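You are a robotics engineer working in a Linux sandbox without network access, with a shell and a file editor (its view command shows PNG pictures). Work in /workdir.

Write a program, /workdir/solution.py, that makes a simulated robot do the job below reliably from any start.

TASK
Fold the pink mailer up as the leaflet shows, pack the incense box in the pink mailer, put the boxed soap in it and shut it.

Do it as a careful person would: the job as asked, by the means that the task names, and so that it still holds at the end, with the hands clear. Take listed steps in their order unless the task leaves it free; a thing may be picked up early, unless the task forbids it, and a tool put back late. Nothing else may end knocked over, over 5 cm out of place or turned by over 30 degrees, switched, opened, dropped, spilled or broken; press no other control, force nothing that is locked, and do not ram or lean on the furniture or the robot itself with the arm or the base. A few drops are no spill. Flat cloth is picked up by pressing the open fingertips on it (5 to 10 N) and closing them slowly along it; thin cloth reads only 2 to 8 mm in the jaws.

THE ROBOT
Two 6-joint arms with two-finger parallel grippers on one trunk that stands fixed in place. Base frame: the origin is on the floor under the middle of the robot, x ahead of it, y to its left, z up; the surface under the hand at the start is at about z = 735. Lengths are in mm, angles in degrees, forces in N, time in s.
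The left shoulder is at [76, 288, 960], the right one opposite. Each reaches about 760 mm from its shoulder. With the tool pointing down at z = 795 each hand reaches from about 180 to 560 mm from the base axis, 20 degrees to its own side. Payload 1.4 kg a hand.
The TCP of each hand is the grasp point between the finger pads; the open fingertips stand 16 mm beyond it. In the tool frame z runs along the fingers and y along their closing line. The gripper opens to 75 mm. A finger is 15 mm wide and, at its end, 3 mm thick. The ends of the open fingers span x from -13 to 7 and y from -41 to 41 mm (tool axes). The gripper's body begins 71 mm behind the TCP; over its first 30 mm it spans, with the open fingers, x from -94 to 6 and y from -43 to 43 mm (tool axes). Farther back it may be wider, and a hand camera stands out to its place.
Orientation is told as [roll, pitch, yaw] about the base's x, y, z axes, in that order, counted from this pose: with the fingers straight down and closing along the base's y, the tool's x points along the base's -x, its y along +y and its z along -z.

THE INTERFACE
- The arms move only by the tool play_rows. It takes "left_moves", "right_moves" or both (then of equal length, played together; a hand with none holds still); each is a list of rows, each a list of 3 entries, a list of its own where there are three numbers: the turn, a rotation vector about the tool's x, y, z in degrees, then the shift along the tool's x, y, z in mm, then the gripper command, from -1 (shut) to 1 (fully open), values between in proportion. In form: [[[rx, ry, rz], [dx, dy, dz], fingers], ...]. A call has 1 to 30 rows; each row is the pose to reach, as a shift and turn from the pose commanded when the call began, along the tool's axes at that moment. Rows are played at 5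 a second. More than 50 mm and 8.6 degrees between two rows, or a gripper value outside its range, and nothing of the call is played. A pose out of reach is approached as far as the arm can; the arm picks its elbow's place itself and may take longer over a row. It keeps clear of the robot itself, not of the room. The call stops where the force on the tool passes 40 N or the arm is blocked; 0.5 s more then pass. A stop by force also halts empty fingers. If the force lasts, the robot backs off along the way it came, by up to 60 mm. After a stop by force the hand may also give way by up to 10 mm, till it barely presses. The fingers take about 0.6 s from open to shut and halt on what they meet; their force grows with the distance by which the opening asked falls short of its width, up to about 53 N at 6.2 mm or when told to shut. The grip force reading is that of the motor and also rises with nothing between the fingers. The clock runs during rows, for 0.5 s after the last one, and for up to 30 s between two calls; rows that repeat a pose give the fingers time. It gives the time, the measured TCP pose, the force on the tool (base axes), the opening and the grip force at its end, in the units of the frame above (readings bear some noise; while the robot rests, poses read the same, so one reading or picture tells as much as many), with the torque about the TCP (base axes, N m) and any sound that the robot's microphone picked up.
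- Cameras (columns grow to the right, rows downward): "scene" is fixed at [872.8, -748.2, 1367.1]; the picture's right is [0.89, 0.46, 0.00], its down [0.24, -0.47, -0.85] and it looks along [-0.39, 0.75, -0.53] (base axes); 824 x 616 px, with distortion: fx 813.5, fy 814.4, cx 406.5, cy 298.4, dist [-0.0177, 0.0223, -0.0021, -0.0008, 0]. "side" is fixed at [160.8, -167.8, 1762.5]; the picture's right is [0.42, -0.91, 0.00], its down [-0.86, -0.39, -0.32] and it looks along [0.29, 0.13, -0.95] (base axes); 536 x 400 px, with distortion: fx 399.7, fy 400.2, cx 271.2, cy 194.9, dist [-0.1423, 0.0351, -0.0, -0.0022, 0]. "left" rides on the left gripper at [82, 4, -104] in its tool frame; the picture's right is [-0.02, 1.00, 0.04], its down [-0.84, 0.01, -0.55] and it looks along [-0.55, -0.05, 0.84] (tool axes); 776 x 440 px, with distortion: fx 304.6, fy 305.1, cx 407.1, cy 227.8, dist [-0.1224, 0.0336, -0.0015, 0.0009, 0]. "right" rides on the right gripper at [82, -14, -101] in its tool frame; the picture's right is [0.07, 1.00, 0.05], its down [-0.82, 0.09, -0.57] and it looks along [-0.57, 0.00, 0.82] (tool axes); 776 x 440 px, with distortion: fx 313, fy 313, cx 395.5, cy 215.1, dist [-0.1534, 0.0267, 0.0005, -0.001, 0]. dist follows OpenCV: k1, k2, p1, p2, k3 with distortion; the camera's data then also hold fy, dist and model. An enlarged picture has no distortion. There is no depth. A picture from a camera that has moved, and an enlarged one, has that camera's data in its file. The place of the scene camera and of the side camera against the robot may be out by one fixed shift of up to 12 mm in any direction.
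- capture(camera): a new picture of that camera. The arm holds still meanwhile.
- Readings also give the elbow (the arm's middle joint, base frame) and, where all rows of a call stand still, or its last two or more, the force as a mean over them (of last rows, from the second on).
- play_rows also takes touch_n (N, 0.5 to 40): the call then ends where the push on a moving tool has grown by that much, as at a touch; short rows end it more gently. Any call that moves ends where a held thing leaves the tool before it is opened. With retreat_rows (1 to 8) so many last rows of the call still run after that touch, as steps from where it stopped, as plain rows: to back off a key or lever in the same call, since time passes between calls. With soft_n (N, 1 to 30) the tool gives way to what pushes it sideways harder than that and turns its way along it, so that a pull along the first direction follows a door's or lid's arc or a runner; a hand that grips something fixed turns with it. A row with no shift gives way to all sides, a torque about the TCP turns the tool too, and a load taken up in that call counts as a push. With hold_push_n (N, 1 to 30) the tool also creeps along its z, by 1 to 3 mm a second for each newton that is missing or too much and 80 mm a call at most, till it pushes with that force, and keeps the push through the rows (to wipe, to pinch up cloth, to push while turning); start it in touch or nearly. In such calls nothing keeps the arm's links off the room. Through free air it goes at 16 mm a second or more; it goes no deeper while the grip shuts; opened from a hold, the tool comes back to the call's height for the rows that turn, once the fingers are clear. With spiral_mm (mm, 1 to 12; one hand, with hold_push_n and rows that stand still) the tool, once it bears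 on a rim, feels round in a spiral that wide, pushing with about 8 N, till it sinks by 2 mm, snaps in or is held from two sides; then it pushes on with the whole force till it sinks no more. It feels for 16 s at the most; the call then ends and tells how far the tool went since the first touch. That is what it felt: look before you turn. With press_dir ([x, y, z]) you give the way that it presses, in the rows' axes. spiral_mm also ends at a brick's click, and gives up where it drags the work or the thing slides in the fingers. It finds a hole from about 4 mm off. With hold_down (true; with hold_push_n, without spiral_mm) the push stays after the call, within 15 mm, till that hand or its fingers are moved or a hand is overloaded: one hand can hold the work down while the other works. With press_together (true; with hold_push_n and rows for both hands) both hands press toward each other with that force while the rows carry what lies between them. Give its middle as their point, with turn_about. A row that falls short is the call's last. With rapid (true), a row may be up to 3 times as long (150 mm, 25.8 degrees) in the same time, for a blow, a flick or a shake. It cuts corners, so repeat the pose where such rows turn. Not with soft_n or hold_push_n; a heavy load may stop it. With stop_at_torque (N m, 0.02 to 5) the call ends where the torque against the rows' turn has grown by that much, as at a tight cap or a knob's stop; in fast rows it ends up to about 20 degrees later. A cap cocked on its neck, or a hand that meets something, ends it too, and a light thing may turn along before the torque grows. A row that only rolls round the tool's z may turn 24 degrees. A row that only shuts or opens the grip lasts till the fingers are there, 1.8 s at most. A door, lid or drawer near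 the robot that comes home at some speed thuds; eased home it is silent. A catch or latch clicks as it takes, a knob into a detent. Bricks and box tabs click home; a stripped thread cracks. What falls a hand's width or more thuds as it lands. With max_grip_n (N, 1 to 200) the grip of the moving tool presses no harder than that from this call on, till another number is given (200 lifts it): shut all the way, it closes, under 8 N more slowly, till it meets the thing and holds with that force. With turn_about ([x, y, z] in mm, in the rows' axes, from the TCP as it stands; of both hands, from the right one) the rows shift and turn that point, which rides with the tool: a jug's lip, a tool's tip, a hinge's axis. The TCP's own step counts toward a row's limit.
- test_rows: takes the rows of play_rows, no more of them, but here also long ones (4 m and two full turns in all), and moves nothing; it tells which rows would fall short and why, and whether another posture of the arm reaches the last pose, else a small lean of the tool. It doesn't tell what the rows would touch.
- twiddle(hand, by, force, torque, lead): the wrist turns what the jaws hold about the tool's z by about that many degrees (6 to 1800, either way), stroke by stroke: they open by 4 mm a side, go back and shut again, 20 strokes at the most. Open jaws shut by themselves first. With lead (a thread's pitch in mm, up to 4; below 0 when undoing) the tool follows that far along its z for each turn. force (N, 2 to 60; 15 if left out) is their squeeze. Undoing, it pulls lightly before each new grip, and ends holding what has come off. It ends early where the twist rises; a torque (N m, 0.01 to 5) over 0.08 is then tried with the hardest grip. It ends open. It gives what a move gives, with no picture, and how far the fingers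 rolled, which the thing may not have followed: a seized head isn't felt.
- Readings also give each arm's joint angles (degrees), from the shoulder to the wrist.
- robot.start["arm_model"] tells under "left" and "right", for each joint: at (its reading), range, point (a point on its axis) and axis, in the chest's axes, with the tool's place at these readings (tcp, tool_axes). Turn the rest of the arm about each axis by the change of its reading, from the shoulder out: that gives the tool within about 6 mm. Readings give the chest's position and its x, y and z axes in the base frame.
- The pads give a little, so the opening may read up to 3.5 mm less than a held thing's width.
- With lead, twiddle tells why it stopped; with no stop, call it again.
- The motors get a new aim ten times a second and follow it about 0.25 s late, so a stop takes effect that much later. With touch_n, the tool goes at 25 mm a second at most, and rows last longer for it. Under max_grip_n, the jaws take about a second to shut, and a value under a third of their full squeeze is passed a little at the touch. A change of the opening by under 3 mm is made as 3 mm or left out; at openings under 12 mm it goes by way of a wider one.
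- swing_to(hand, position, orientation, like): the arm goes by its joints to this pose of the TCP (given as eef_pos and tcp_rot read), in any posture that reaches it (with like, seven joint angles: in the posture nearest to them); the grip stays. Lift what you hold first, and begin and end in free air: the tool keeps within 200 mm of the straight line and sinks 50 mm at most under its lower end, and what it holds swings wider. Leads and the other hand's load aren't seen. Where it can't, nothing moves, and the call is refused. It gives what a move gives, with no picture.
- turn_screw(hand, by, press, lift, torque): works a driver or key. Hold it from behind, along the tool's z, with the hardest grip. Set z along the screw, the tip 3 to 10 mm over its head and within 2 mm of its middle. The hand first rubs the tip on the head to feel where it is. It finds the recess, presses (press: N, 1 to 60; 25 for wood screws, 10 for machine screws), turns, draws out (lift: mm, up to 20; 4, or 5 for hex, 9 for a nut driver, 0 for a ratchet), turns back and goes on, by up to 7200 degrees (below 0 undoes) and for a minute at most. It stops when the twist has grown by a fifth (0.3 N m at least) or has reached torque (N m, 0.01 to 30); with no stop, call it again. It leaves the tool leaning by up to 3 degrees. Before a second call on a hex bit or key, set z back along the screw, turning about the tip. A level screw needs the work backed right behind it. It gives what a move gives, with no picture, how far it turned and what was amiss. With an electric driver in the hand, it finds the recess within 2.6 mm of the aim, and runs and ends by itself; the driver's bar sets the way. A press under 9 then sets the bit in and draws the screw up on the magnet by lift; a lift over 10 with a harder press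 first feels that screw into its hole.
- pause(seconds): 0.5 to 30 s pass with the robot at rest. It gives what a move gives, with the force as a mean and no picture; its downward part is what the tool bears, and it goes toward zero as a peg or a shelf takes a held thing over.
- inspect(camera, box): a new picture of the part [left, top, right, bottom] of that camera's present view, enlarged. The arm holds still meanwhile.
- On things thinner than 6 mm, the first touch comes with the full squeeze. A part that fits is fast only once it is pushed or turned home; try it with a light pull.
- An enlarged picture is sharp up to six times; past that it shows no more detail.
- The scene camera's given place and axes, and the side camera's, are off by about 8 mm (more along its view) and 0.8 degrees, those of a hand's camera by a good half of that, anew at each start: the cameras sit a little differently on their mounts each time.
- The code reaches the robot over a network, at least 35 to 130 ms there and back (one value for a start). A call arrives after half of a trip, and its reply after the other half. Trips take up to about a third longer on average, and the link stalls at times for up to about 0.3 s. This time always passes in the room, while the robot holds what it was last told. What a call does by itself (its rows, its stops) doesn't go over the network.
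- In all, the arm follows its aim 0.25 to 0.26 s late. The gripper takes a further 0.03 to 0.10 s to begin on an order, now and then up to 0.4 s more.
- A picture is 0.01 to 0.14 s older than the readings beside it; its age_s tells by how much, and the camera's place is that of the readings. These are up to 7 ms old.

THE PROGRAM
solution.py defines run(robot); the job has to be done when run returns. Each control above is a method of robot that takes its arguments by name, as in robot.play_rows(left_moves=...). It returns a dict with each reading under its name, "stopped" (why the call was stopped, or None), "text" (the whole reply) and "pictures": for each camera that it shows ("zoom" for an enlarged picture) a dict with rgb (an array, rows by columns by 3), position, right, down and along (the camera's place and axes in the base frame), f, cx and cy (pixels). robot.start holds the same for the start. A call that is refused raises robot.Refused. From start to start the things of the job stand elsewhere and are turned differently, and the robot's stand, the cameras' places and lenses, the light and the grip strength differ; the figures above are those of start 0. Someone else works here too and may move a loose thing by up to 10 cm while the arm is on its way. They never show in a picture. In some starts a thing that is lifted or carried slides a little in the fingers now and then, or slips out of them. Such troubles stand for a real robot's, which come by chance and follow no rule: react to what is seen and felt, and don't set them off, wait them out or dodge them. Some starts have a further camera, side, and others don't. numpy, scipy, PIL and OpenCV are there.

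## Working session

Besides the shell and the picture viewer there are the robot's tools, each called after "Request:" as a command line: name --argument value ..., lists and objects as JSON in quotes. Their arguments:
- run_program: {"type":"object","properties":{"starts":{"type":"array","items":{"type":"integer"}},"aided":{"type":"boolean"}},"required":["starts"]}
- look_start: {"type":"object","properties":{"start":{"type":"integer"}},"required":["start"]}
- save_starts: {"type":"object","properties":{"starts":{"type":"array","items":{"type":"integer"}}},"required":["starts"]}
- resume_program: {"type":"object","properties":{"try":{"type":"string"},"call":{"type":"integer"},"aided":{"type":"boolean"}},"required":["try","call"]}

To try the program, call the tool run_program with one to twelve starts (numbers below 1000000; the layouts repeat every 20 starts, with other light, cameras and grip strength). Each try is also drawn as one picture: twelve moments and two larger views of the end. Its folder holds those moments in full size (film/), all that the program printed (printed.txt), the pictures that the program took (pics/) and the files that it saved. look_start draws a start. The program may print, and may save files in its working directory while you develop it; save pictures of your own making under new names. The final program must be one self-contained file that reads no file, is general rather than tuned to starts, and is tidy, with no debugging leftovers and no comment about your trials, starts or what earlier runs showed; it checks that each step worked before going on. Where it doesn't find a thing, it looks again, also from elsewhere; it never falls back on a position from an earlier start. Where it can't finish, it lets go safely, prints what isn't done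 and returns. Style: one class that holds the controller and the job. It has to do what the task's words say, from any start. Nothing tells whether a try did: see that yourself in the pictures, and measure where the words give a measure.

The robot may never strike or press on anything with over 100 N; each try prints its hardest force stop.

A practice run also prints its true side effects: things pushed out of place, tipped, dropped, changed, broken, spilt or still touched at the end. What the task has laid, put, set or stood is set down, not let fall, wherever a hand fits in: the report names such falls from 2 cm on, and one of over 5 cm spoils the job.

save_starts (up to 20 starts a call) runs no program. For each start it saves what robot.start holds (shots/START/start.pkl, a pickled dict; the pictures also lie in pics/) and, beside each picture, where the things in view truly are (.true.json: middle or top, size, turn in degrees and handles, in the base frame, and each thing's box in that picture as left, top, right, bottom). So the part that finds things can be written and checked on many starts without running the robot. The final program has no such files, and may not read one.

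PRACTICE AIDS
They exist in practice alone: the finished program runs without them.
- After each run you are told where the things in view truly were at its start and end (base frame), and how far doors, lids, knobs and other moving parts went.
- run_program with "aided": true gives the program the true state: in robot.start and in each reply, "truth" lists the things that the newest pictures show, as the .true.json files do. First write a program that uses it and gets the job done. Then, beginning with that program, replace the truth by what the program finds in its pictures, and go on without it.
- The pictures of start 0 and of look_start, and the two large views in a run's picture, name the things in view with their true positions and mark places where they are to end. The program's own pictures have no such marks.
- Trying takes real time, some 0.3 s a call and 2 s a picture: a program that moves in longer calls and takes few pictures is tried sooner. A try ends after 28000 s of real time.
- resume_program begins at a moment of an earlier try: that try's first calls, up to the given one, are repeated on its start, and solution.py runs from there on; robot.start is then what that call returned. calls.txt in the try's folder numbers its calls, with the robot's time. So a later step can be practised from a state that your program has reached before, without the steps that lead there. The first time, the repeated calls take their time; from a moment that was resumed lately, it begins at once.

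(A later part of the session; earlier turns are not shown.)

Request:
run_program --starts '[41,45,46,47,48,49,51,56,57,58]' --aided true

```text
start 41: the program ran to its end; ended at 1042 s after 795 calls; force stops 2, the hardest at 40 N; side effects: none; picture: runs/067_start41/film.png
truly, at the start (base frame, mm): pink mailer middle [478.0, -154.0, 736.0], turned 17.0 degrees; incense box middle [417.0, 238.0, 743.0], turned -85.0 degrees; pink mailer inside top [477.0, -150.0, 737.0], turned 17.0 degrees; boxed soap middle [437.0, -365.0, 744.0], turned -70.0 degrees; pink mailer left lid wing middle [325.0, -12.0, 736.0], turned to 0.0 degrees (shut 90.0, open 0.0); pink mailer tuck flap middle [402.0, 100.0, 736.0], turned to -0.0 degrees (shut 90.0, open 0.0); pink mailer lid middle [426.0, 18.0, 736.0], turned to -0.0 degrees (shut 90.0, open 0.0); pink mailer left back ear middle [341.0, -102.0, 736.0], turned to 0.0 degrees (shut 90.0, open 0.0); pink mailer back wall middle [452.0, -67.0, 736.0], turned to -0.0 degrees (shut 90.0, open 0.0); pink mailer left outer wall middle [359.0, -190.0, 736.0], turned to -0.0 degrees (shut 90.0, open 0.0); pink mailer left wall top middle [325.0, -200.0, 736.0], turned to 0.0 degrees (shut 90.0, open 0.0); pink mailer right lid wing middle [527.0, 49.0, 736.0], turned to 0.0 degrees (shut 90.0, open 0.0); pink mailer left inner wall middle [292.0, -210.0, 736.0], turned to 0.0 degrees (shut 90.0, open 0.0); pink mailer left front ear middle [393.0, -273.0, 736.0], turned to -0.0 degrees (shut 90.0, open 0.0); pink mailer right back ear middle [564.0, -35.0, 736.0], turned to 0.0 degrees (shut 90.0, open 0.0); teal pyjama shorts middle [479.0, 10.0, 635.0], its own corners (two of the hem, then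 the upper outer ends) [[217.0, 307.0, 638.0], [267.0, -326.0, 638.0], [736.0, -169.0, 639.0], [704.0, 223.0, 643.0]], the middle of its top edge [720.0, 29.0, 634.0], 100% lying open
truly, at the end (base frame, mm): pink mailer middle [499.0, 145.0, 736.0], turned -141.0 degrees; incense box middle [502.0, 122.0, 746.0], turned -148.0 degrees; pink mailer inside top [502.0, 142.0, 737.0], turned -141.0 degrees; boxed soap middle [392.0, -428.0, 744.0], turned 0.0 degrees; pink mailer front wall middle [462.0, 190.0, 767.0], turned to 89.8 degrees (shut 90.0, open 0.0); pink mailer right wall top middle [430.0, 87.0, 799.0], turned to 85.9 degrees (shut 90.0, open 0.0); pink mailer tuck flap middle [531.0, 106.0, 941.0], turned to 1.3 degrees (shut 90.0, open 0.0); pink mailer left front ear middle [548.0, 227.0, 766.0], turned to 89.5 degrees (shut 90.0, open 0.0); pink mailer right inner wall middle [433.0, 90.0, 768.0], turned to 93.4 degrees (shut 90.0, open 0.0); pink mailer right outer wall middle [427.0, 85.0, 768.0], turned to 89.6 degrees (shut 90.0, open 0.0); pink mailer left wall top middle [569.0, 202.0, 799.0], turned to 90.6 degrees (shut 90.0, open 0.0); pink mailer lid middle [534.0, 102.0, 856.0], turned to 2.0 degrees (shut 90.0, open 0.0); pink mailer right lid wing middle [453.0, 35.0, 857.0], turned to -1.4 degrees (shut 90.0, open 0.0); pink mailer left inner wall middle [566.0, 199.0, 768.0], turned to 88.8 degrees (shut 90.0, open 0.0); pink mailer left outer wall middle [572.0, 204.0, 768.0], turned to 89.6 degrees (shut 90.0, open 0.0); pink mailer left lid wing middle [615.0, 169.0, 857.0], turned to 0.9 degrees (shut 90.0, open 0.0)
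truly, parts that move: pink mailer left lid wing turns from 90 (shut) to 0 (open) degrees: 0 at the start, 0 to 1.1 on the way, 0.9 at the end; pink mailer tuck flap turns from 90 (shut) to 0 (open) degrees: -0 at the start, -2.5 to 1.5 on the way, 1.3 at the end; pink mailer lid turns from 90 (shut) to 0 (open) degrees: -0 at the start, -5.8 to 15.7 on the way, 2 at the end; pink mailer left back ear turns from 90 (shut) to 0 (open) degrees: 0 at the start, -2.8 to 145.9 on the way, 89.5 at the end; pink mailer back wall turns from 90 (shut) to 0 (open) degrees: -0 at the start, -0.2 to 136.5 on the way, 91.1 at the end; pink mailer left outer wall turns from 90 (shut) to 0 (open) degrees: -0 at the start, -0 to 90.4 on the way, 89.6 at the end; pink mailer left wall top turns from 90 (shut) to 0 (open) degrees: 0 at the start, 0 to 98.6 on the way, 90.6 at the end; pink mailer right lid wing turns from 90 (shut) to 0 (open) degrees: 0 at the start, -1.4 to 1.6 on the way, -1.4 at the end
packing the boxed soap: the boxed soap could not be found and picked up
packing the boxed soap: stopped in row 7 (right hand): the force on the tool passed its limit at 40 N (the readings are from after the stop); the commanded pose is now the measured one
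packing the boxed soap: a pose is out of reach
packing the boxed soap: a pose is out of reach
Not done: packing the boxed soap, folding the left wing, folding the right wing, shutting the lid

start 45: the program ran to its end; ended at 1209 s after 860 calls; force stops 0; side effects: none; picture: runs/067_start45/film.png
truly, at the start (base frame, mm): pink mailer middle [347.0, -70.0, 744.0], turned -97.0 degrees; incense box middle [369.0, 258.0, 751.0], turned -89.0 degrees; pink mailer inside top [351.0, -71.0, 745.0], turned -97.0 degrees; boxed soap middle [347.0, -376.0, 752.0], turned -104.0 degrees; pink mailer right outer wall middle [332.0, -194.0, 744.0], turned to -0.0 degrees (shut 90.0, open 0.0); pink mailer left front ear middle [272.0, 56.0, 744.0], turned to -0.0 degrees (shut 90.0, open 0.0); pink mailer right wall top middle [328.0, -229.0, 744.0], turned to 0.0 degrees (shut 90.0, open 0.0); pink mailer right back ear middle [422.0, -196.0, 744.0], turned to 0.0 degrees (shut 90.0, open 0.0); pink mailer right inner wall middle [324.0, -263.0, 744.0], turned to 0.0 degrees (shut 90.0, open 0.0); pink mailer front wall middle [257.0, -60.0, 744.0], turned to 0.0 degrees (shut 90.0, open 0.0); pink mailer left outer wall middle [361.0, 54.0, 744.0], turned to -0.0 degrees (shut 90.0, open 0.0); pink mailer right front ear middle [245.0, -175.0, 744.0], turned to -0.0 degrees (shut 90.0, open 0.0); pink mailer left wall top middle [365.0, 89.0, 744.0], turned to 0.0 degrees (shut 90.0, open 0.0); pink mailer left inner wall middle [369.0, 123.0, 744.0], turned to 0.0 degrees (shut 90.0, open 0.0); pink mailer back wall middle [437.0, -81.0, 744.0], turned to -0.0 degrees (shut 90.0, open 0.0); pink mailer right lid wing middle [513.0,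 -196.0, 744.0], turned to 0.0 degrees (shut 90.0, open 0.0)
truly, at the end (base frame, mm): pink mailer middle [414.0, 4.0, 744.0], turned -70.0 degrees; incense box middle [445.0, 21.0, 754.0], turned -73.0 degrees; pink mailer inside top [418.0, 5.0, 745.0], turned -70.0 degrees; boxed soap middle [400.0, -5.0, 755.0], turned -73.0 degrees; pink mailer left wall top middle [384.0, 89.0, 807.0], turned to 83.4 degrees (shut 90.0, open 0.0); pink mailer left outer wall middle [383.0, 92.0, 775.0], turned to 89.6 degrees (shut 90.0, open 0.0); pink mailer left inner wall middle [385.0, 85.0, 776.0], turned to 95.9 degrees (shut 90.0, open 0.0); pink mailer left back ear middle [414.0, 100.0, 773.0], turned to 89.5 degrees (shut 90.0, open 0.0); pink mailer left front ear middle [353.0, 78.0, 774.0], turned to 89.5 degrees (shut 90.0, open 0.0); pink mailer right front ear middle [413.0, -92.0, 774.0], turned to 89.5 degrees (shut 90.0, open 0.0); pink mailer left lid wing middle [388.0, 81.0, 781.0], turned to 90.4 degrees (shut 90.0, open 0.0); pink mailer right wall top middle [445.0, -81.0, 807.0], turned to 89.1 degrees (shut 90.0, open 0.0); pink mailer right outer wall middle [446.0, -84.0, 775.0], turned to 89.6 degrees (shut 90.0, open 0.0); pink mailer right inner wall middle [443.0, -77.0, 776.0], turned to 90.2 degrees (shut 90.0, open 0.0); pink mailer right lid wing middle [442.0, -73.0, 781.0], turned to 91.1 degrees (shut 90.0, open 0.0); pink mailer right back ear middle [475.0, -70.0, 773.0], turned to 89.5 degrees (shut 90.0, open 0.0)
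truly, parts that move: pink mailer right outer wall turns from 90 (shut) to 0 (open) degrees: -0 at the start, -0 to 90.4 on the way, 89.6 at the end; pink mailer left front ear turns from 90 (shut) to 0 (open) degrees: -0 at the start, -0.6 to 158.5 on the way, 89.5 at the end; pink mailer right wall top turns from 90 (shut) to 0 (open) degrees: 0 at the start, 0 to 98.9 on the way, 89.1 at the end; pink mailer right back ear turns from 90 (shut) to 0 (open) degrees: 0 at the start, -1.3 to 149.3 on the way, 89.5 at the end; pink mailer right inner wall turns from 90 (shut) to 0 (open) degrees: 0 at the start, 0 to 109.3 on the way, 90.2 at the end; pink mailer front wall turns from 90 (shut) to 0 (open) degrees: 0 at the start, 0 to 134.7 on the way, 89.2 at the end; pink mailer left outer wall turns from 90 (shut) to 0 (open) degrees: -0 at the start, -0.1 to 90.4 on the way, 89.6 at the end; pink mailer right front ear turns from 90 (shut) to 0 (open) degrees: -0 at the start, -0.6 to 154.7 on the way, 89.5 at the end

start 46: the program ran to its end; ended at 1205 s after 860 calls; force stops 0; side effects: none; picture: runs/067_start46/film.png
truly, at the start (base frame, mm): pink mailer middle [389.0, 15.0, 736.0], turned -160.0 degrees; incense box middle [369.0, 328.0, 743.0], turned -90.0 degrees; pink mailer inside top [390.0, 11.0, 737.0], turned -160.0 degrees; boxed soap middle [381.0, -328.0, 744.0], turned -95.0 degrees; pink mailer right lid wing middle [350.0, -190.0, 736.0], turned to 0.0 degrees (shut 90.0, open 0.0); pink mailer right back ear middle [309.0, -108.0, 736.0], turned to 0.0 degrees (shut 90.0, open 0.0); pink mailer lid middle [449.0, -154.0, 736.0], turned to -0.0 degrees (shut 90.0, open 0.0); pink mailer front wall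 middle [359.0, 100.0, 736.0], turned to 0.0 degrees (shut 90.0, open 0.0); pink mailer back wall middle [419.0, -70.0, 736.0], turned to -0.0 degrees (shut 90.0, open 0.0); pink mailer left front ear middle [469.0, 138.0, 736.0], turned to -0.0 degrees (shut 90.0, open 0.0); pink mailer tuck flap middle [477.0, -234.0, 736.0], turned to -0.0 degrees (shut 90.0, open 0.0); pink mailer right outer wall middle [271.0, -27.0, 736.0], turned to -0.0 degrees (shut 90.0, open 0.0); pink mailer right front ear middle [250.0, 60.0, 736.0], turned to -0.0 degrees (shut 90.0, open 0.0); pink mailer right wall top middle [238.0, -38.0, 736.0], turned to 0.0 degrees (shut 90.0, open 0.0); pink mailer right inner wall middle [206.0, -50.0, 736.0], turned to 0.0 degrees (shut 90.0, open 0.0); pink mailer left lid wing middle [548.0, -119.0, 736.0], turned to 0.0 degrees (shut 90.0, open 0.0)
truly, at the end (base frame, mm): pink mailer middle [417.0, 0.0, 736.0], turned -70.0 degrees; incense box middle [447.0, 15.0, 746.0], turned -73.0 degrees; pink mailer inside top [421.0, 2.0, 737.0], turned -70.0 degrees; boxed soap middle [404.0, -14.0, 747.0], turned -71.0 degrees; pink mailer left wall top middle [385.0, 85.0, 799.0], turned to 83.0 degrees (shut 90.0, open 0.0); pink mailer left outer wall middle [384.0, 88.0, 768.0], turned to 89.6 degrees (shut 90.0, open 0.0); pink mailer left back ear middle [415.0, 96.0, 765.0], turned to 89.5 degrees (shut 90.0, open 0.0); pink mailer left inner wall middle [387.0, 81.0, 769.0], turned to 96.3 degrees (shut 90.0, open 0.0); pink mailer left front ear middle [354.0, 73.0, 766.0], turned to 89.5 degrees (shut 90.0, open 0.0); pink mailer right front ear middle [417.0, -96.0, 766.0], turned to 89.5 degrees (shut 90.0, open 0.0); pink mailer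 left lid wing middle [389.0, 77.0, 773.0], turned to 92.4 degrees (shut 90.0, open 0.0); pink mailer right wall top middle [448.0, -84.0, 799.0], turned to 85.3 degrees (shut 90.0, open 0.0); pink mailer right outer wall middle [449.0, -87.0, 768.0], turned to 89.6 degrees (shut 90.0, open 0.0); pink mailer right inner wall middle [447.0, -81.0, 768.0], turned to 94.0 degrees (shut 90.0, open 0.0); pink mailer right lid wing middle [446.0, -76.0, 773.0], turned to 89.4 degrees (shut 90.0, open 0.0); pink mailer right back ear middle [478.0, -73.0, 765.0], turned to 89.5 degrees (shut 90.0, open 0.0)
truly, parts that move: pink mailer right lid wing turns from 90 (shut) to 0 (open) degrees: 0 at the start, 0 to 154.4 on the way, 89.4 at the end; pink mailer right back ear turns from 90 (shut) to 0 (open) degrees: 0 at the start, -1.3 to 153.2 on the way, 89.5 at the end; pink mailer lid turns from 90 (shut) to 0 (open) degrees: -0 at the start, -5.9 to 91.1 on the way, 91.1 at the end; pink mailer front wall turns from 90 (shut) to 0 (open) degrees: 0 at the start, 0 to 136.8 on the way, 89.2 at the end; pink mailer back wall turns from 90 (shut) to 0 (open) degrees: -0 at the start, -0 to 136.1 on the way, 91.2 at the end; pink mailer left front ear turns from 90 (shut) to 0 (open) degrees: -0 at the start, -3 to 156.9 on the way, 89.5 at the end; pink mailer tuck flap turns from 90 (shut) to 0 (open) degrees: -0 at the start, -0.8 to 111.1 on the way, 88.5 at the end; pink mailer right outer wall turns from 90 (shut) to 0 (open) degrees: -0 at the start, -0 to 90.4 on the way, 89.6 at the end

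start 47: the program ran to its end; ended at 1466 s after 1061 calls; force stops 0; side effects: none; picture: runs/067_start47/film.png
truly, at the start (base frame, mm): pink mailer middle [368.0, 136.0, 737.0], turned -54.0 degrees; incense box middle [346.0, 380.0, 745.0], turned -84.0 degrees; pink mailer inside top [371.0, 138.0, 739.0], turned -54.0 degrees; boxed soap middle [391.0, -290.0, 746.0], turned -99.0 degrees; pink mailer left outer wall middle [294.0, 237.0, 737.0], turned to -0.0 degrees (shut 90.0, open 0.0); pink mailer left wall top middle [273.0, 265.0, 737.0], turned to 0.0 degrees (shut 90.0, open 0.0); pink mailer left inner wall middle [253.0, 292.0, 737.0], turned to 0.0 degrees (shut 90.0, open 0.0); pink mailer left back ear middle [371.0, 282.0, 737.0], turned to 0.0 degrees (shut 90.0, open 0.0); pink mailer left front ear middle [227.0, 177.0, 737.0], turned to -0.0 degrees (shut 90.0, open 0.0); pink mailer back wall middle [441.0, 189.0, 737.0], turned to -0.0 degrees (shut 90.0, open 0.0); pink mailer left lid wing middle [451.0, 327.0, 737.0], turned to 0.0 degrees (shut 90.0, open 0.0); pink mailer front wall middle [295.0, 82.0, 737.0], turned to 0.0 degrees (shut 90.0, open 0.0); pink mailer lid middle [513.0, 242.0, 737.0], turned to -0.0 degrees (shut 90.0, open 0.0); pink mailer right outer wall middle [441.0, 35.0, 737.0], turned to -0.0 degrees (shut 90.0, open 0.0); pink mailer right back ear middle [508.0, 95.0, 737.0], turned to 0.0 degrees (shut 90.0, open 0.0); pink mailer right front ear middle [364.0, -11.0, 737.0], turned to -0.0 degrees (shut 90.0, open 0.0)
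truly, at the end (base frame, mm): pink mailer middle [413.0, 12.0, 737.0], turned -69.0 degrees; incense box middle [446.0, 29.0, 748.0], turned -70.0 degrees; pink mailer inside top [416.0, 13.0, 739.0], turned -69.0 degrees; pink mailer left wall top middle [380.0, 96.0, 800.0], turned to 84.4 degrees (shut 90.0, open 0.0); pink mailer left outer wall middle [379.0, 99.0, 769.0], turned to 89.6 degrees (shut 90.0, open 0.0); pink mailer left back ear middle [410.0, 108.0, 767.0], turned to 89.5 degrees (shut 90.0, open 0.0); pink mailer left inner wall middle [381.0, 92.0, 770.0], turned to 94.9 degrees (shut 90.0, open 0.0); pink mailer left front ear middle [349.0, 84.0, 768.0], turned to 89.5 degrees (shut 90.0, open 0.0); pink mailer left lid wing middle [384.0, 88.0, 774.0], turned to 91.4 degrees (shut 90.0, open 0.0); pink mailer right front ear middle [414.0, -84.0, 768.0], turned to 89.5 degrees (shut 90.0, open 0.0); pink mailer right wall top middle [445.0, -72.0, 800.0], turned to 89.2 degrees (shut 90.0, open 0.0); pink mailer right outer wall middle [446.0, -75.0, 769.0], turned to 89.6 degrees (shut 90.0, open 0.0); pink mailer right inner wall middle [444.0, -69.0, 769.0], turned to 90.1 degrees (shut 90.0, open 0.0); pink mailer right lid wing middle [442.0, -63.0, 774.0], turned to 93.3 degrees (shut 90.0, open 0.0); pink mailer right back ear middle [475.0, -60.0, 767.0], turned to 89.5 degrees (shut 90.0, open 0.0); pink mailer lid middle [413.0, 12.0, 798.0], turned to 91.1 degrees (shut 90.0, open 0.0)
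truly, parts that move: pink mailer left outer wall turns from 90 (shut) to 0 (open) degrees: -0 at the start, -0 to 90.4 on the way, 89.6 at the end; pink mailer left wall top turns from 90 (shut) to 0 (open) degrees: 0 at the start, 0 to 99 on the way, 84.4 at the end; pink mailer left inner wall turns from 90 (shut) to 0 (open) degrees: 0 at the start, 0 to 104.7 on the way, 94.9 at the end; pink mailer left back ear turns from 90 (shut) to 0 (open) degrees: 0 at the start, -2.4 to 146.9 on the way, 89.5 at the end; pink mailer left front ear turns from 90 (shut) to 0 (open) degrees: -0 at the start, -2.2 to 157 on the way, 89.5 at the end; pink mailer back wall turns from 90 (shut) to 0 (open) degrees: -0 at the start, -0.2 to 136.1 on the way, 91.2 at the end; pink mailer left lid wing turns from 90 (shut) to 0 (open) degrees: 0 at the start, 0 to 157.8 on the way, 91.4 at the end; pink mailer front wall turns from 90 (shut) to 0 (open) degrees: 0 at the start, 0 to 136.2 on the way, 89.2 at the end
finding the mailer: the views of the flat mailer disagree
finding the mailer: the views of the flat mailer disagree
finding the mailer: the views of the flat mailer disagree

start 48: the program ran to its end; ended at 1253 s after 904 calls; force stops 0; side effects: none; picture: runs/067_start48/film.png
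truly, at the start (base frame, mm): pink mailer middle [336.0, 33.0, 742.0], turned -122.0 degrees; incense box middle [346.0, 387.0, 750.0], turned -84.0 degrees; pink mailer inside top [339.0, 31.0, 744.0], turned -122.0 degrees; boxed soap middle [401.0, -228.0, 751.0], turned -91.0 degrees; pink mailer left front ear middle [321.0, 179.0, 742.0], turned to -0.0 degrees (shut 90.0, open 0.0); pink mailer right back ear middle [351.0, -112.0, 742.0], turned to 0.0 degrees (shut 90.0, open 0.0); pink mailer right outer wall middle [271.0, -73.0, 742.0], turned to -0.0 degrees (shut 90.0, open 0.0); pink mailer right wall top middle [252.0, -103.0, 742.0], turned to 0.0 degrees (shut 90.0, open 0.0); pink mailer left wall top middle [420.0, 169.0, 742.0], turned to 0.0 degrees (shut 90.0, open 0.0); pink mailer left outer wall middle [401.0, 140.0, 742.0], turned to -0.0 degrees (shut 90.0, open 0.0); pink mailer left inner wall middle [438.0, 199.0, 742.0], turned to 0.0 degrees (shut 90.0, open 0.0); pink mailer back wall middle [413.0, -14.0, 742.0], turned to -0.0 degrees (shut 90.0, open 0.0); pink mailer right inner wall middle [234.0, -132.0, 742.0], turned to 0.0 degrees (shut 90.0, open 0.0); pink mailer right lid wing middle [434.0, -151.0, 742.0], turned to 0.0 degrees (shut 90.0, open 0.0); pink mailer right front ear middle [199.0, -19.0, 742.0], turned to -0.0 degrees (shut 90.0, open 0.0); pink mailer front wall middle [259.0, 80.0, 742.0], turned to 0.0 degrees (shut 90.0, open 0.0)
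truly, at the end (base frame, mm): pink mailer middle [416.0, 0.0, 742.0], turned -69.0 degrees; incense box middle [450.0, 22.0, 753.0], turned 111.0 degrees; pink mailer inside top [420.0, 1.0, 744.0], turned -69.0 degrees; boxed soap middle [405.0, -11.0, 754.0], turned -71.0 degrees; pink mailer left wall top middle [384.0, 84.0, 806.0], turned to 82.8 degrees (shut 90.0, open 0.0); pink mailer left outer wall middle [383.0, 87.0, 774.0], turned to 89.6 degrees (shut 90.0, open 0.0); pink mailer left back ear middle [414.0, 96.0, 772.0], turned to 89.5 degrees (shut 90.0, open 0.0); pink mailer right front ear middle [418.0, -96.0, 773.0], turned to 89.5 degrees (shut 90.0, open 0.0); pink mailer left inner wall middle [385.0, 80.0, 775.0], turned to 96.5 degrees (shut 90.0, open 0.0); pink mailer left front ear middle [353.0, 72.0, 773.0], turned to 89.5 degrees (shut 90.0, open 0.0); pink mailer left lid wing middle [388.0, 76.0, 780.0], turned to 92.7 degrees (shut 90.0, open 0.0); pink mailer right wall top middle [449.0, -84.0, 806.0], turned to 84.4 degrees (shut 90.0, open 0.0); pink mailer right outer wall middle [450.0, -87.0, 774.0], turned to 89.6 degrees (shut 90.0, open 0.0); pink mailer right inner wall middle [448.0, -81.0, 775.0], turned to 94.9 degrees (shut 90.0, open 0.0); pink mailer right lid wing middle [446.0, -75.0, 780.0], turned to 93.2 degrees (shut 90.0, open 0.0); pink mailer right back ear middle [479.0, -73.0, 772.0], turned to 89.5 degrees (shut 90.0, open 0.0)
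truly, parts that move: pink mailer left front ear turns from 90 (shut) to 0 (open) degrees: -0 at the start, -1.5 to 156.9 on the way, 89.5 at the end; pink mailer right back ear turns from 90 (shut) to 0 (open) degrees: 0 at the start, -1.3 to 153.6 on the way, 89.5 at the end; pink mailer right outer wall turns from 90 (shut) to 0 (open) degrees: -0 at the start, -0 to 90.4 on the way, 89.6 at the end; pink mailer right wall top turns from 90 (shut) to 0 (open) degrees: 0 at the start, 0 to 98.8 on the way, 84.4 at the end; pink mailer left wall top turns from 90 (shut) to 0 (open) degrees: 0 at the start, 0 to 98.4 on the way, 82.8 at the end; pink mailer left outer wall turns from 90 (shut) to 0 (open) degrees: -0 at the start, -0.1 to 90.4 on the way, 89.6 at the end; pink mailer left inner wall turns from 90 (shut) to 0 (open) degrees: 0 at the start, 0 to 108.2 on the way, 96.5 at the end; pink mailer back wall turns from 90 (shut) to 0 (open) degrees: -0 at the start, -0 to 136.1 on the way, 91.2 at the end

start 49: the program ran to its end; ended at 120 s after 113 calls; force stops 0; side effects: none; picture: runs/067_start49/film.png
truly, at the start (base frame, mm): pink mailer middle [397.0, 51.0, 744.0], turned -83.0 degrees; incense box middle [455.0, 391.0, 752.0], turned -89.0 degrees; pink mailer inside top [401.0, 52.0, 746.0], turned -83.0 degrees; boxed soap middle [444.0, -208.0, 753.0], turned -87.0 degrees; pink mailer left wall top middle [377.0, 210.0, 744.0], turned to 0.0 degrees (shut 90.0, open 0.0); pink mailer left outer wall middle [382.0, 175.0, 744.0], turned to -0.0 degrees (shut 90.0, open 0.0); pink mailer left inner wall middle [373.0, 244.0, 744.0], turned to 0.0 degrees (shut 90.0, open 0.0); pink mailer left front ear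 middle [294.0, 155.0, 744.0], turned to -0.0 degrees (shut 90.0, open 0.0); pink mailer left back ear middle [471.0, 178.0, 744.0], turned to 0.0 degrees (shut 90.0, open 0.0); pink mailer front wall middle [308.0, 40.0, 744.0], turned to 0.0 degrees (shut 90.0, open 0.0); pink mailer back wall middle [487.0, 63.0, 744.0], turned to -0.0 degrees (shut 90.0, open 0.0); pink mailer left lid wing middle [563.0, 179.0, 744.0], turned to 0.0 degrees (shut 90.0, open 0.0); pink mailer lid middle [575.0, 74.0, 744.0], turned to -0.0 degrees (shut 90.0, open 0.0); pink mailer right front ear middle [324.0, -75.0, 744.0], turned to -0.0 degrees (shut 90.0, open 0.0); pink mailer right outer wall middle [413.0, -73.0, 744.0], turned to -0.0 degrees (shut 90.0, open 0.0); pressing board middle [500.0, 156.0, 637.0], turned -89.0 degrees
truly, at the end (base frame, mm): pink mailer middle [382.0, 56.0, 744.0], turned -81.0 degrees; incense box middle [453.0, 400.0, 752.0], turned -96.0 degrees; pink mailer inside top [386.0, 56.0, 746.0], turned -81.0 degrees; boxed soap middle [444.0, -208.0, 753.0], turned -87.0 degrees; pink mailer left wall top middle [357.0, 214.0, 744.0], turned to -0.0 degrees (shut 90.0, open 0.0); pink mailer left outer wall middle [362.0, 179.0, 744.0], turned to 0.0 degrees (shut 90.0, open 0.0); pink mailer left inner wall middle [352.0, 248.0, 744.0], turned to -0.0 degrees (shut 90.0, open 0.0); pink mailer left front ear middle [276.0, 157.0, 744.0], turned to 0.0 degrees (shut 90.0, open 0.0); pink mailer left back ear middle [452.0, 184.0, 744.0], turned to -0.0 degrees (shut 90.0, open 0.0); pink mailer front wall middle [292.0, 42.0, 744.0], turned to 0.0 degrees (shut 90.0, open 0.0); pink mailer back wall middle [471.0, 70.0, 744.0], turned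 to -0.0 degrees (shut 90.0, open 0.0); pink mailer left lid wing middle [543.0, 188.0, 744.0], turned to 0.0 degrees (shut 90.0, open 0.0); pink mailer lid middle [559.0, 83.0, 744.0], turned to 0.0 degrees (shut 90.0, open 0.0); pressing board middle [500.0, 156.0, 637.0], turned -89.0 degrees; pink mailer right front ear middle [311.0, -73.0, 744.0], turned to -0.0 degrees (shut 90.0, open 0.0); pink mailer right outer wall middle [401.0, -68.0, 744.0], turned to -0.0 degrees (shut 90.0, open 0.0)
truly, parts that move: pink mailer left wall top turns from 90 (shut) to 0 (open) degrees: 0 at the start, 0 to 0 on the way, -0 at the end; pink mailer left outer wall turns from 90 (shut) to 0 (open) degrees: -0 at the start, -0 to -0 on the way, 0 at the end; pink mailer left inner wall turns from 90 (shut) to 0 (open) degrees: 0 at the start, 0 to 0 on the way, -0 at the end; pink mailer left front ear turns from 90 (shut) to 0 (open) degrees: -0 at the start, -0 to -0 on the way, 0 at the end; pink mailer left back ear turns from 90 (shut) to 0 (open) degrees: 0 at the start, 0 to 0 on the way, -0 at the end; pink mailer front wall turns from 90 (shut) to 0 (open) degrees: 0 at the start, 0 to 0 on the way, 0 at the end; pink mailer back wall turns from 90 (shut) to 0 (open) degrees: -0 at the start, -0 to -0 on the way, -0 at the end; pink mailer left lid wing turns from 90 (shut) to 0 (open) degrees: 0 at the start, 0 to 0 on the way, 0 at the end
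moving the incense box aside: stopped in row 11 (left hand): the arm was blocked (forearm on something outside); the commanded pose is now the measured one
moving the incense box aside: a pose is out of reach
moving the incense box aside: a pose is out of reach
moving the incense box aside: a pose is out of reach
Not done: moving the incense box aside, moving the boxed soap aside, raising the front wall, creasing the front wall, folding the back wall, folding the left ears, folding the right side, folding the left side, packing the incense box, packing the boxed soap, folding the left wing, folding the right wing, shutting the lid

start 51: the program ran to its end; ended at 1226 s after 872 calls; force stops 0; side effects: none; picture: runs/067_start51/film.png
truly, at the start (base frame, mm): pink mailer middle [444.0, -37.0, 733.0], turned -83.0 degrees; incense box middle [446.0, 297.0, 741.0], turned -85.0 degrees; pink mailer inside top [448.0, -37.0, 735.0], turned -83.0 degrees; boxed soap middle [520.0, -335.0, 742.0], turned -106.0 degrees; pink mailer left front ear middle [342.0, 68.0, 733.0], turned to -0.0 degrees (shut 90.0, open 0.0); pink mailer left outer wall middle [429.0, 87.0, 733.0], turned to -0.0 degrees (shut 90.0, open 0.0); pink mailer left wall top middle [425.0, 122.0, 733.0], turned to 0.0 degrees (shut 90.0, open 0.0); pink mailer left inner wall middle [421.0, 156.0, 733.0], turned to 0.0 degrees (shut 90.0, open 0.0); pink mailer front wall middle [354.0, -48.0, 733.0], turned to 0.0 degrees (shut 90.0, open 0.0); pink mailer left back ear middle [519.0, 89.0, 733.0], turned to 0.0 degrees (shut 90.0, open 0.0); pink mailer back wall middle [534.0, -27.0, 733.0], turned to -0.0 degrees (shut 90.0, open 0.0); pink mailer right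 front ear middle [368.0, -163.0, 733.0], turned to -0.0 degrees (shut 90.0, open 0.0); pink mailer right outer wall middle [458.0, -161.0, 733.0], turned to -0.0 degrees (shut 90.0, open 0.0); pink mailer left lid wing middle [610.0, 88.0, 733.0], turned to 0.0 degrees (shut 90.0, open 0.0); pressing board middle [510.0, 82.0, 626.0], turned -85.0 degrees; pink mailer right wall top middle [462.0, -196.0, 733.0], turned to 0.0 degrees (shut 90.0, open 0.0)
truly, at the end (base frame, mm): pink mailer middle [415.0, 1.0, 733.0], turned -69.0 degrees; incense box middle [440.0, 13.0, 744.0], turned -73.0 degrees; pink mailer inside top [419.0, 2.0, 735.0], turned -69.0 degrees; boxed soap middle [396.0, -8.0, 745.0], turned -77.0 degrees; pink mailer left wall top middle [382.0, 85.0, 797.0], turned to 83.1 degrees (shut 90.0, open 0.0); pink mailer left outer wall middle [381.0, 88.0, 765.0], turned to 89.6 degrees (shut 90.0, open 0.0); pink mailer left back ear middle [412.0, 96.0, 763.0], turned to 89.5 degrees (shut 90.0, open 0.0); pink mailer right front ear middle [417.0, -95.0, 764.0], turned to 89.5 degrees (shut 90.0, open 0.0); pink mailer left inner wall middle [383.0, 81.0, 766.0], turned to 96.2 degrees (shut 90.0, open 0.0); pink mailer left lid wing middle [385.0, 77.0, 771.0], turned to 90.4 degrees (shut 90.0, open 0.0); pink mailer left front ear middle [351.0, 73.0, 764.0], turned to 89.5 degrees (shut 90.0, open 0.0); pink mailer right wall top middle [448.0, -83.0, 797.0], turned to 84.4 degrees (shut 90.0, open 0.0); pink mailer right outer wall middle [449.0, -86.0, 765.0], turned to 89.6 degrees (shut 90.0, open 0.0); pink mailer right inner wall middle [446.0, -80.0, 766.0], turned to 94.9 degrees (shut 90.0, open 0.0); pink mailer right lid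 wing middle [445.0, -75.0, 771.0], turned to 91.0 degrees (shut 90.0, open 0.0); pink mailer right back ear middle [478.0, -71.0, 763.0], turned to 89.5 degrees (shut 90.0, open 0.0)
truly, parts that move: pink mailer left front ear turns from 90 (shut) to 0 (open) degrees: -0 at the start, -1.6 to 159 on the way, 89.5 at the end; pink mailer left outer wall turns from 90 (shut) to 0 (open) degrees: -0 at the start, -0.1 to 90.4 on the way, 89.6 at the end; pink mailer left wall top turns from 90 (shut) to 0 (open) degrees: 0 at the start, 0 to 99.6 on the way, 83.1 at the end; pink mailer left inner wall turns from 90 (shut) to 0 (open) degrees: 0 at the start, 0 to 108.1 on the way, 96.2 at the end; pink mailer front wall turns from 90 (shut) to 0 (open) degrees: 0 at the start, 0 to 135.5 on the way, 89.2 at the end; pink mailer left back ear turns from 90 (shut) to 0 (open) degrees: 0 at the start, -3 to 145.7 on the way, 89.5 at the end; pink mailer back wall turns from 90 (shut) to 0 (open) degrees: -0 at the start, -0.3 to 136.6 on the way, 91.2 at the end; pink mailer right front ear turns from 90 (shut) to 0 (open) degrees: -0 at the start, -1.6 to 155.1 on the way, 89.5 at the end

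start 56: the program ran to its end; ended at 1264 s after 902 calls; force stops 0; side effects: none; picture: runs/067_start56/film.png
truly, at the start (base frame, mm): pink mailer middle [362.0, 60.0, 733.0], turned -120.0 degrees; incense box middle [335.0, 395.0, 741.0], turned -86.0 degrees; pink mailer inside top [365.0, 58.0, 735.0], turned -120.0 degrees; boxed soap middle [373.0, -213.0, 742.0], turned -108.0 degrees; pink mailer right outer wall middle [299.0, -48.0, 733.0], turned to -0.0 degrees (shut 90.0, open 0.0); pink mailer right wall top middle [281.0, -78.0, 733.0], turned to 0.0 degrees (shut 90.0, open 0.0); pink mailer right back ear middle [380.0, -85.0, 733.0], turned to 0.0 degrees (shut 90.0, open 0.0); pink mailer right inner wall middle [264.0, -108.0, 733.0], turned to 0.0 degrees (shut 90.0, open 0.0); pink mailer right front ear middle [226.0, 5.0, 733.0], turned to -0.0 degrees (shut 90.0, open 0.0); pink mailer back wall middle [440.0, 14.0, 733.0], turned to -0.0 degrees (shut 90.0, open 0.0); pink mailer right lid wing middle [464.0, -122.0, 733.0], turned to 0.0 degrees (shut 90.0, open 0.0); pink mailer left front ear middle [344.0, 205.0, 733.0], turned to -0.0 degrees (shut 90.0, open 0.0); pink mailer front wall middle [284.0, 106.0, 733.0], turned to 0.0 degrees (shut 90.0, open 0.0); pink mailer lid middle [517.0, -31.0, 733.0], turned to -0.0 degrees (shut 90.0, open 0.0); pink mailer left wall top middle [443.0, 198.0, 733.0], turned to 0.0 degrees (shut 90.0, open 0.0); pink mailer left outer wall middle [425.0, 168.0, 733.0], turned to -0.0 degrees (shut 90.0, open 0.0)
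truly, at the end (base frame, mm): pink mailer middle [417.0, -6.0, 733.0], turned -70.0 degrees; incense box middle [444.0, 8.0, 744.0], turned 107.0 degrees; pink mailer inside top [421.0, -5.0, 735.0], turned -70.0 degrees; boxed soap middle [406.0, -20.0, 745.0], turned -73.0 degrees; pink mailer left wall top middle [385.0, 78.0, 796.0], turned to 88.5 degrees (shut 90.0, open 0.0); pink mailer left outer wall middle [384.0, 81.0, 765.0], turned to 89.6 degrees (shut 90.0, open 0.0); pink mailer right front ear middle [417.0, -102.0, 764.0], turned to 89.5 degrees (shut 90.0, open 0.0); pink mailer left back ear middle [416.0, 89.0, 763.0], turned to 89.5 degrees (shut 90.0, open 0.0); pink mailer left inner wall middle [387.0, 75.0, 765.0], turned to 90.8 degrees (shut 90.0, open 0.0); pink mailer left front ear middle [354.0, 66.0, 764.0], turned to 89.5 degrees (shut 90.0, open 0.0); pink mailer left lid wing middle [390.0, 69.0, 771.0], turned to 94.7 degrees (shut 90.0, open 0.0); pink mailer right wall top middle [448.0, -91.0, 797.0], turned to 81.7 degrees (shut 90.0, open 0.0); pink mailer right outer wall middle [449.0, -94.0, 765.0], turned to 89.6 degrees (shut 90.0, open 0.0); pink mailer right inner wall middle [447.0, -87.0, 766.0], turned to 97.6 degrees (shut 90.0, open 0.0); pink mailer right lid wing middle [446.0, -83.0, 771.0], turned to 89.9 degrees (shut 90.0, open 0.0); pink mailer right back ear middle [478.0, -80.0, 763.0], turned to 89.5 degrees (shut 90.0, open 0.0)
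truly, parts that move: pink mailer right outer wall turns from 90 (shut) to 0 (open) degrees: -0 at the start, -0 to 90.5 on the way, 89.6 at the end; pink mailer right wall top turns from 90 (shut) to 0 (open) degrees: 0 at the start, 0 to 84.8 on the way, 81.7 at the end; pink mailer right back ear turns from 90 (shut) to 0 (open) degrees: 0 at the start, -1.3 to 154.3 on the way, 89.5 at the end; pink mailer right inner wall turns from 90 (shut) to 0 (open) degrees: 0 at the start, 0 to 124.2 on the way, 97.6 at the end; pink mailer right front ear turns from 90 (shut) to 0 (open) degrees: -0 at the start, -2.9 to 154.8 on the way, 89.5 at the end; pink mailer back wall turns from 90 (shut) to 0 (open) degrees: -0 at the start, -0 to 136.1 on the way, 91.2 at the end; pink mailer right lid wing turns from 90 (shut) to 0 (open) degrees: 0 at the start, -3.7 to 155.3 on the way, 89.9 at the end; pink mailer left front ear turns from 90 (shut) to 0 (open) degrees: -0 at the start, -2.9 to 159 on the way, 89.5 at the end

start 57: the program ran to its end; ended at 1243 s after 866 calls; force stops 0; side effects: none; picture: runs/067_start57/film.png
truly, at the start (base frame, mm): pink mailer middle [416.0, 29.0, 734.0], turned -66.0 degrees; incense box middle [439.0, 284.0, 742.0], turned -85.0 degrees; pink mailer inside top [420.0, 30.0, 736.0], turned -66.0 degrees; boxed soap middle [463.0, -330.0, 743.0], turned -112.0 degrees; pink mailer right front ear middle [381.0, -114.0, 734.0], turned to -0.0 degrees (shut 90.0, open 0.0); pink mailer right wall top middle [481.0, -117.0, 734.0], turned to 0.0 degrees (shut 90.0, open 0.0); pink mailer right inner wall middle [494.0, -149.0, 734.0], turned to 0.0 degrees (shut 90.0, open 0.0); pink mailer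 right outer wall middle [466.0, -86.0, 734.0], turned to -0.0 degrees (shut 90.0, open 0.0); pink mailer front wall middle [333.0, -8.0, 734.0], turned to 0.0 degrees (shut 90.0, open 0.0); pink mailer right back ear middle [544.0, -41.0, 734.0], turned to 0.0 degrees (shut 90.0, open 0.0); pink mailer back wall middle [499.0, 65.0, 734.0], turned to -0.0 degrees (shut 90.0, open 0.0); pink mailer left front ear middle [287.0, 99.0, 734.0], turned to -0.0 degrees (shut 90.0, open 0.0); pink mailer left inner wall middle [337.0, 206.0, 734.0], turned to 0.0 degrees (shut 90.0, open 0.0); pink mailer left outer wall middle [365.0, 143.0, 734.0], turned to -0.0 degrees (shut 90.0, open 0.0); pink mailer right lid wing middle [623.0, 5.0, 734.0], turned to 0.0 degrees (shut 90.0, open 0.0); pink mailer left wall top middle [351.0, 175.0, 734.0], turned to 0.0 degrees (shut 90.0, open 0.0)
truly, at the end (base frame, mm): pink mailer middle [417.0, -4.0, 734.0], turned -71.0 degrees; pink mailer inside top [421.0, -3.0, 736.0], turned -71.0 degrees; boxed soap middle [405.0, -16.0, 746.0], turned -72.0 degrees; pink mailer left wall top middle [387.0, 81.0, 798.0], turned to 84.1 degrees (shut 90.0, open 0.0); pink mailer right front ear middle [415.0, -100.0, 765.0], turned to 89.5 degrees (shut 90.0, open 0.0); pink mailer left outer wall middle [386.0, 84.0, 766.0], turned to 89.6 degrees (shut 90.0, open 0.0); pink mailer right wall top middle [446.0, -90.0, 798.0], turned to 84.4 degrees (shut 90.0, open 0.0); pink mailer left inner wall middle [389.0, 77.0, 767.0], turned to 95.2 degrees (shut 90.0, open 0.0); pink mailer left back ear middle [418.0, 91.0, 764.0], turned to 89.5 degrees (shut 90.0, open 0.0); pink mailer left front ear middle [356.0, 70.0, 765.0], turned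 to 89.5 degrees (shut 90.0, open 0.0); pink mailer left lid wing middle [391.0, 72.0, 772.0], turned to 92.0 degrees (shut 90.0, open 0.0); pink mailer right outer wall middle [448.0, -93.0, 766.0], turned to 89.6 degrees (shut 90.0, open 0.0); pink mailer right inner wall middle [445.0, -86.0, 767.0], turned to 94.9 degrees (shut 90.0, open 0.0); pink mailer right lid wing middle [444.0, -81.0, 772.0], turned to 92.2 degrees (shut 90.0, open 0.0); pink mailer right back ear middle [477.0, -79.0, 764.0], turned to 89.5 degrees (shut 90.0, open 0.0); pink mailer front wall middle [361.0, -24.0, 766.0], turned to 89.2 degrees (shut 90.0, open 0.0)
truly, parts that move: pink mailer right front ear turns from 90 (shut) to 0 (open) degrees: -0 at the start, -1.2 to 155.9 on the way, 89.5 at the end; pink mailer right wall top turns from 90 (shut) to 0 (open) degrees: 0 at the start, 0 to 98.6 on the way, 84.4 at the end; pink mailer right inner wall turns from 90 (shut) to 0 (open) degrees: 0 at the start, 0 to 102.6 on the way, 94.9 at the end; pink mailer right outer wall turns from 90 (shut) to 0 (open) degrees: -0 at the start, -0 to 90.4 on the way, 89.6 at the end; pink mailer front wall turns from 90 (shut) to 0 (open) degrees: 0 at the start, 0 to 135.2 on the way, 89.2 at the end; pink mailer right back ear turns from 90 (shut) to 0 (open) degrees: 0 at the start, -1.3 to 155.5 on the way, 89.5 at the end; pink mailer back wall turns from 90 (shut) to 0 (open) degrees: -0 at the start, -0.2 to 136.2 on the way, 91.2 at the end; pink mailer left front ear turns from 90 (shut) to 0 (open) degrees: -0 at the start, -1.2 to 156.1 on the way, 89.5 at the end

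start 58: the program ran to its end; ended at 1453 s after 1058 calls; force stops 0; side effects: none; picture: runs/067_start58/film.png
truly, at the start (base frame, mm): pink mailer middle [413.0, 148.0, 745.0], turned -179.0 degrees; incense box middle [391.0, 364.0, 752.0], turned -91.0 degrees; pink mailer inside top [413.0, 144.0, 746.0], turned -179.0 degrees; boxed soap middle [388.0, -256.0, 753.0], turned -45.0 degrees; pink mailer right lid wing middle [310.0, -33.0, 745.0], turned to 0.0 degrees (shut 90.0, open 0.0); pink mailer right front ear middle [296.0, 236.0, 745.0], turned to -0.0 degrees (shut 90.0, open 0.0); pink mailer front wall middle [412.0, 239.0, 745.0], turned to 0.0 degrees (shut 90.0, open 0.0); pink mailer right back ear middle [298.0, 58.0, 745.0], turned to 0.0 degrees (shut 90.0, open 0.0); pink mailer lid middle [416.0, -31.0, 745.0], turned to -0.0 degrees (shut 90.0, open 0.0); pink mailer tuck flap middle [417.0, -116.0, 745.0], turned to -0.0 degrees (shut 90.0, open 0.0); pink mailer right outer wall middle [288.0, 147.0, 745.0], turned to -0.0 degrees (shut 90.0, open 0.0); pink mailer back wall middle [414.0, 58.0, 745.0], turned to -0.0 degrees (shut 90.0, open 0.0); pink mailer right wall top middle [253.0, 146.0, 745.0], turned to 0.0 degrees (shut 90.0, open 0.0); pink mailer left front ear middle [528.0, 239.0, 745.0], turned to -0.0 degrees (shut 90.0, open 0.0); pink mailer right inner wall middle [219.0, 146.0, 745.0], turned to 0.0 degrees (shut 90.0, open 0.0); pink mailer left outer wall middle [538.0, 150.0, 745.0], turned to -0.0 degrees (shut 90.0, open 0.0)
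truly, at the end (base frame, mm): pink mailer middle [417.0, 6.0, 745.0], turned -72.0 degrees; incense box middle [448.0, 28.0, 755.0], turned 106.0 degrees; pink mailer inside top [420.0, 7.0, 746.0], turned -72.0 degrees; boxed soap middle [411.0, 6.0, 756.0], turned 106.0 degrees; pink mailer left wall top middle [389.0, 92.0, 808.0], turned to 82.3 degrees (shut 90.0, open 0.0); pink mailer left outer wall middle [388.0, 95.0, 776.0], turned to 89.6 degrees (shut 90.0, open 0.0); pink mailer left front ear middle [357.0, 81.0, 775.0], turned to 89.5 degrees (shut 90.0, open 0.0); pink mailer left inner wall middle [390.0, 88.0, 778.0], turned to 97.0 degrees (shut 90.0, open 0.0); pink mailer left back ear middle [419.0, 101.0, 774.0], turned to 89.5 degrees (shut 90.0, open 0.0); pink mailer left lid wing middle [392.0, 84.0, 782.0], turned to 90.8 degrees (shut 90.0, open 0.0); pink mailer right front ear middle [413.0, -90.0, 775.0], turned to 89.5 degrees (shut 90.0, open 0.0); pink mailer right wall top middle [445.0, -80.0, 808.0], turned to 84.8 degrees (shut 90.0, open 0.0); pink mailer right outer wall middle [446.0, -83.0, 776.0], turned to 89.6 degrees (shut 90.0, open 0.0); pink mailer right inner wall middle [444.0, -76.0, 777.0], turned to 94.6 degrees (shut 90.0, open 0.0); pink mailer right lid wing middle [443.0, -72.0, 782.0], turned to 90.5 degrees (shut 90.0, open 0.0); pink mailer right back ear middle [475.0, -70.0, 774.0], turned to 89.5 degrees (shut 90.0, open 0.0)
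truly, parts that move: pink mailer right lid wing turns from 90 (shut) to 0 (open) degrees: 0 at the start, 0 to 156 on the way, 90.5 at the end; pink mailer right front ear turns from 90 (shut) to 0 (open) degrees: -0 at the start, -3.5 to 153.7 on the way, 89.5 at the end; pink mailer front wall turns from 90 (shut) to 0 (open) degrees: 0 at the start, -0.1 to 137.2 on the way, 89.2 at the end; pink mailer right back ear turns from 90 (shut) to 0 (open) degrees: 0 at the start, -1.3 to 152.3 on the way, 89.5 at the end; pink mailer lid turns from 90 (shut) to 0 (open) degrees: -0 at the start, -6.9 to 91.1 on the way, 91.1 at the end; pink mailer tuck flap turns from 90 (shut) to 0 (open) degrees: -0 at the start, -0.9 to 115.9 on the way, 88.5 at the end; pink mailer right outer wall turns from 90 (shut) to 0 (open) degrees: -0 at the start, -0 to 90.4 on the way, 89.6 at the end; pink mailer back wall turns from 90 (shut) to 0 (open) degrees: -0 at the start, -1.2 to 135.9 on the way, 91.2 at the end
raising the front wall: the front wall could not be lifted
```

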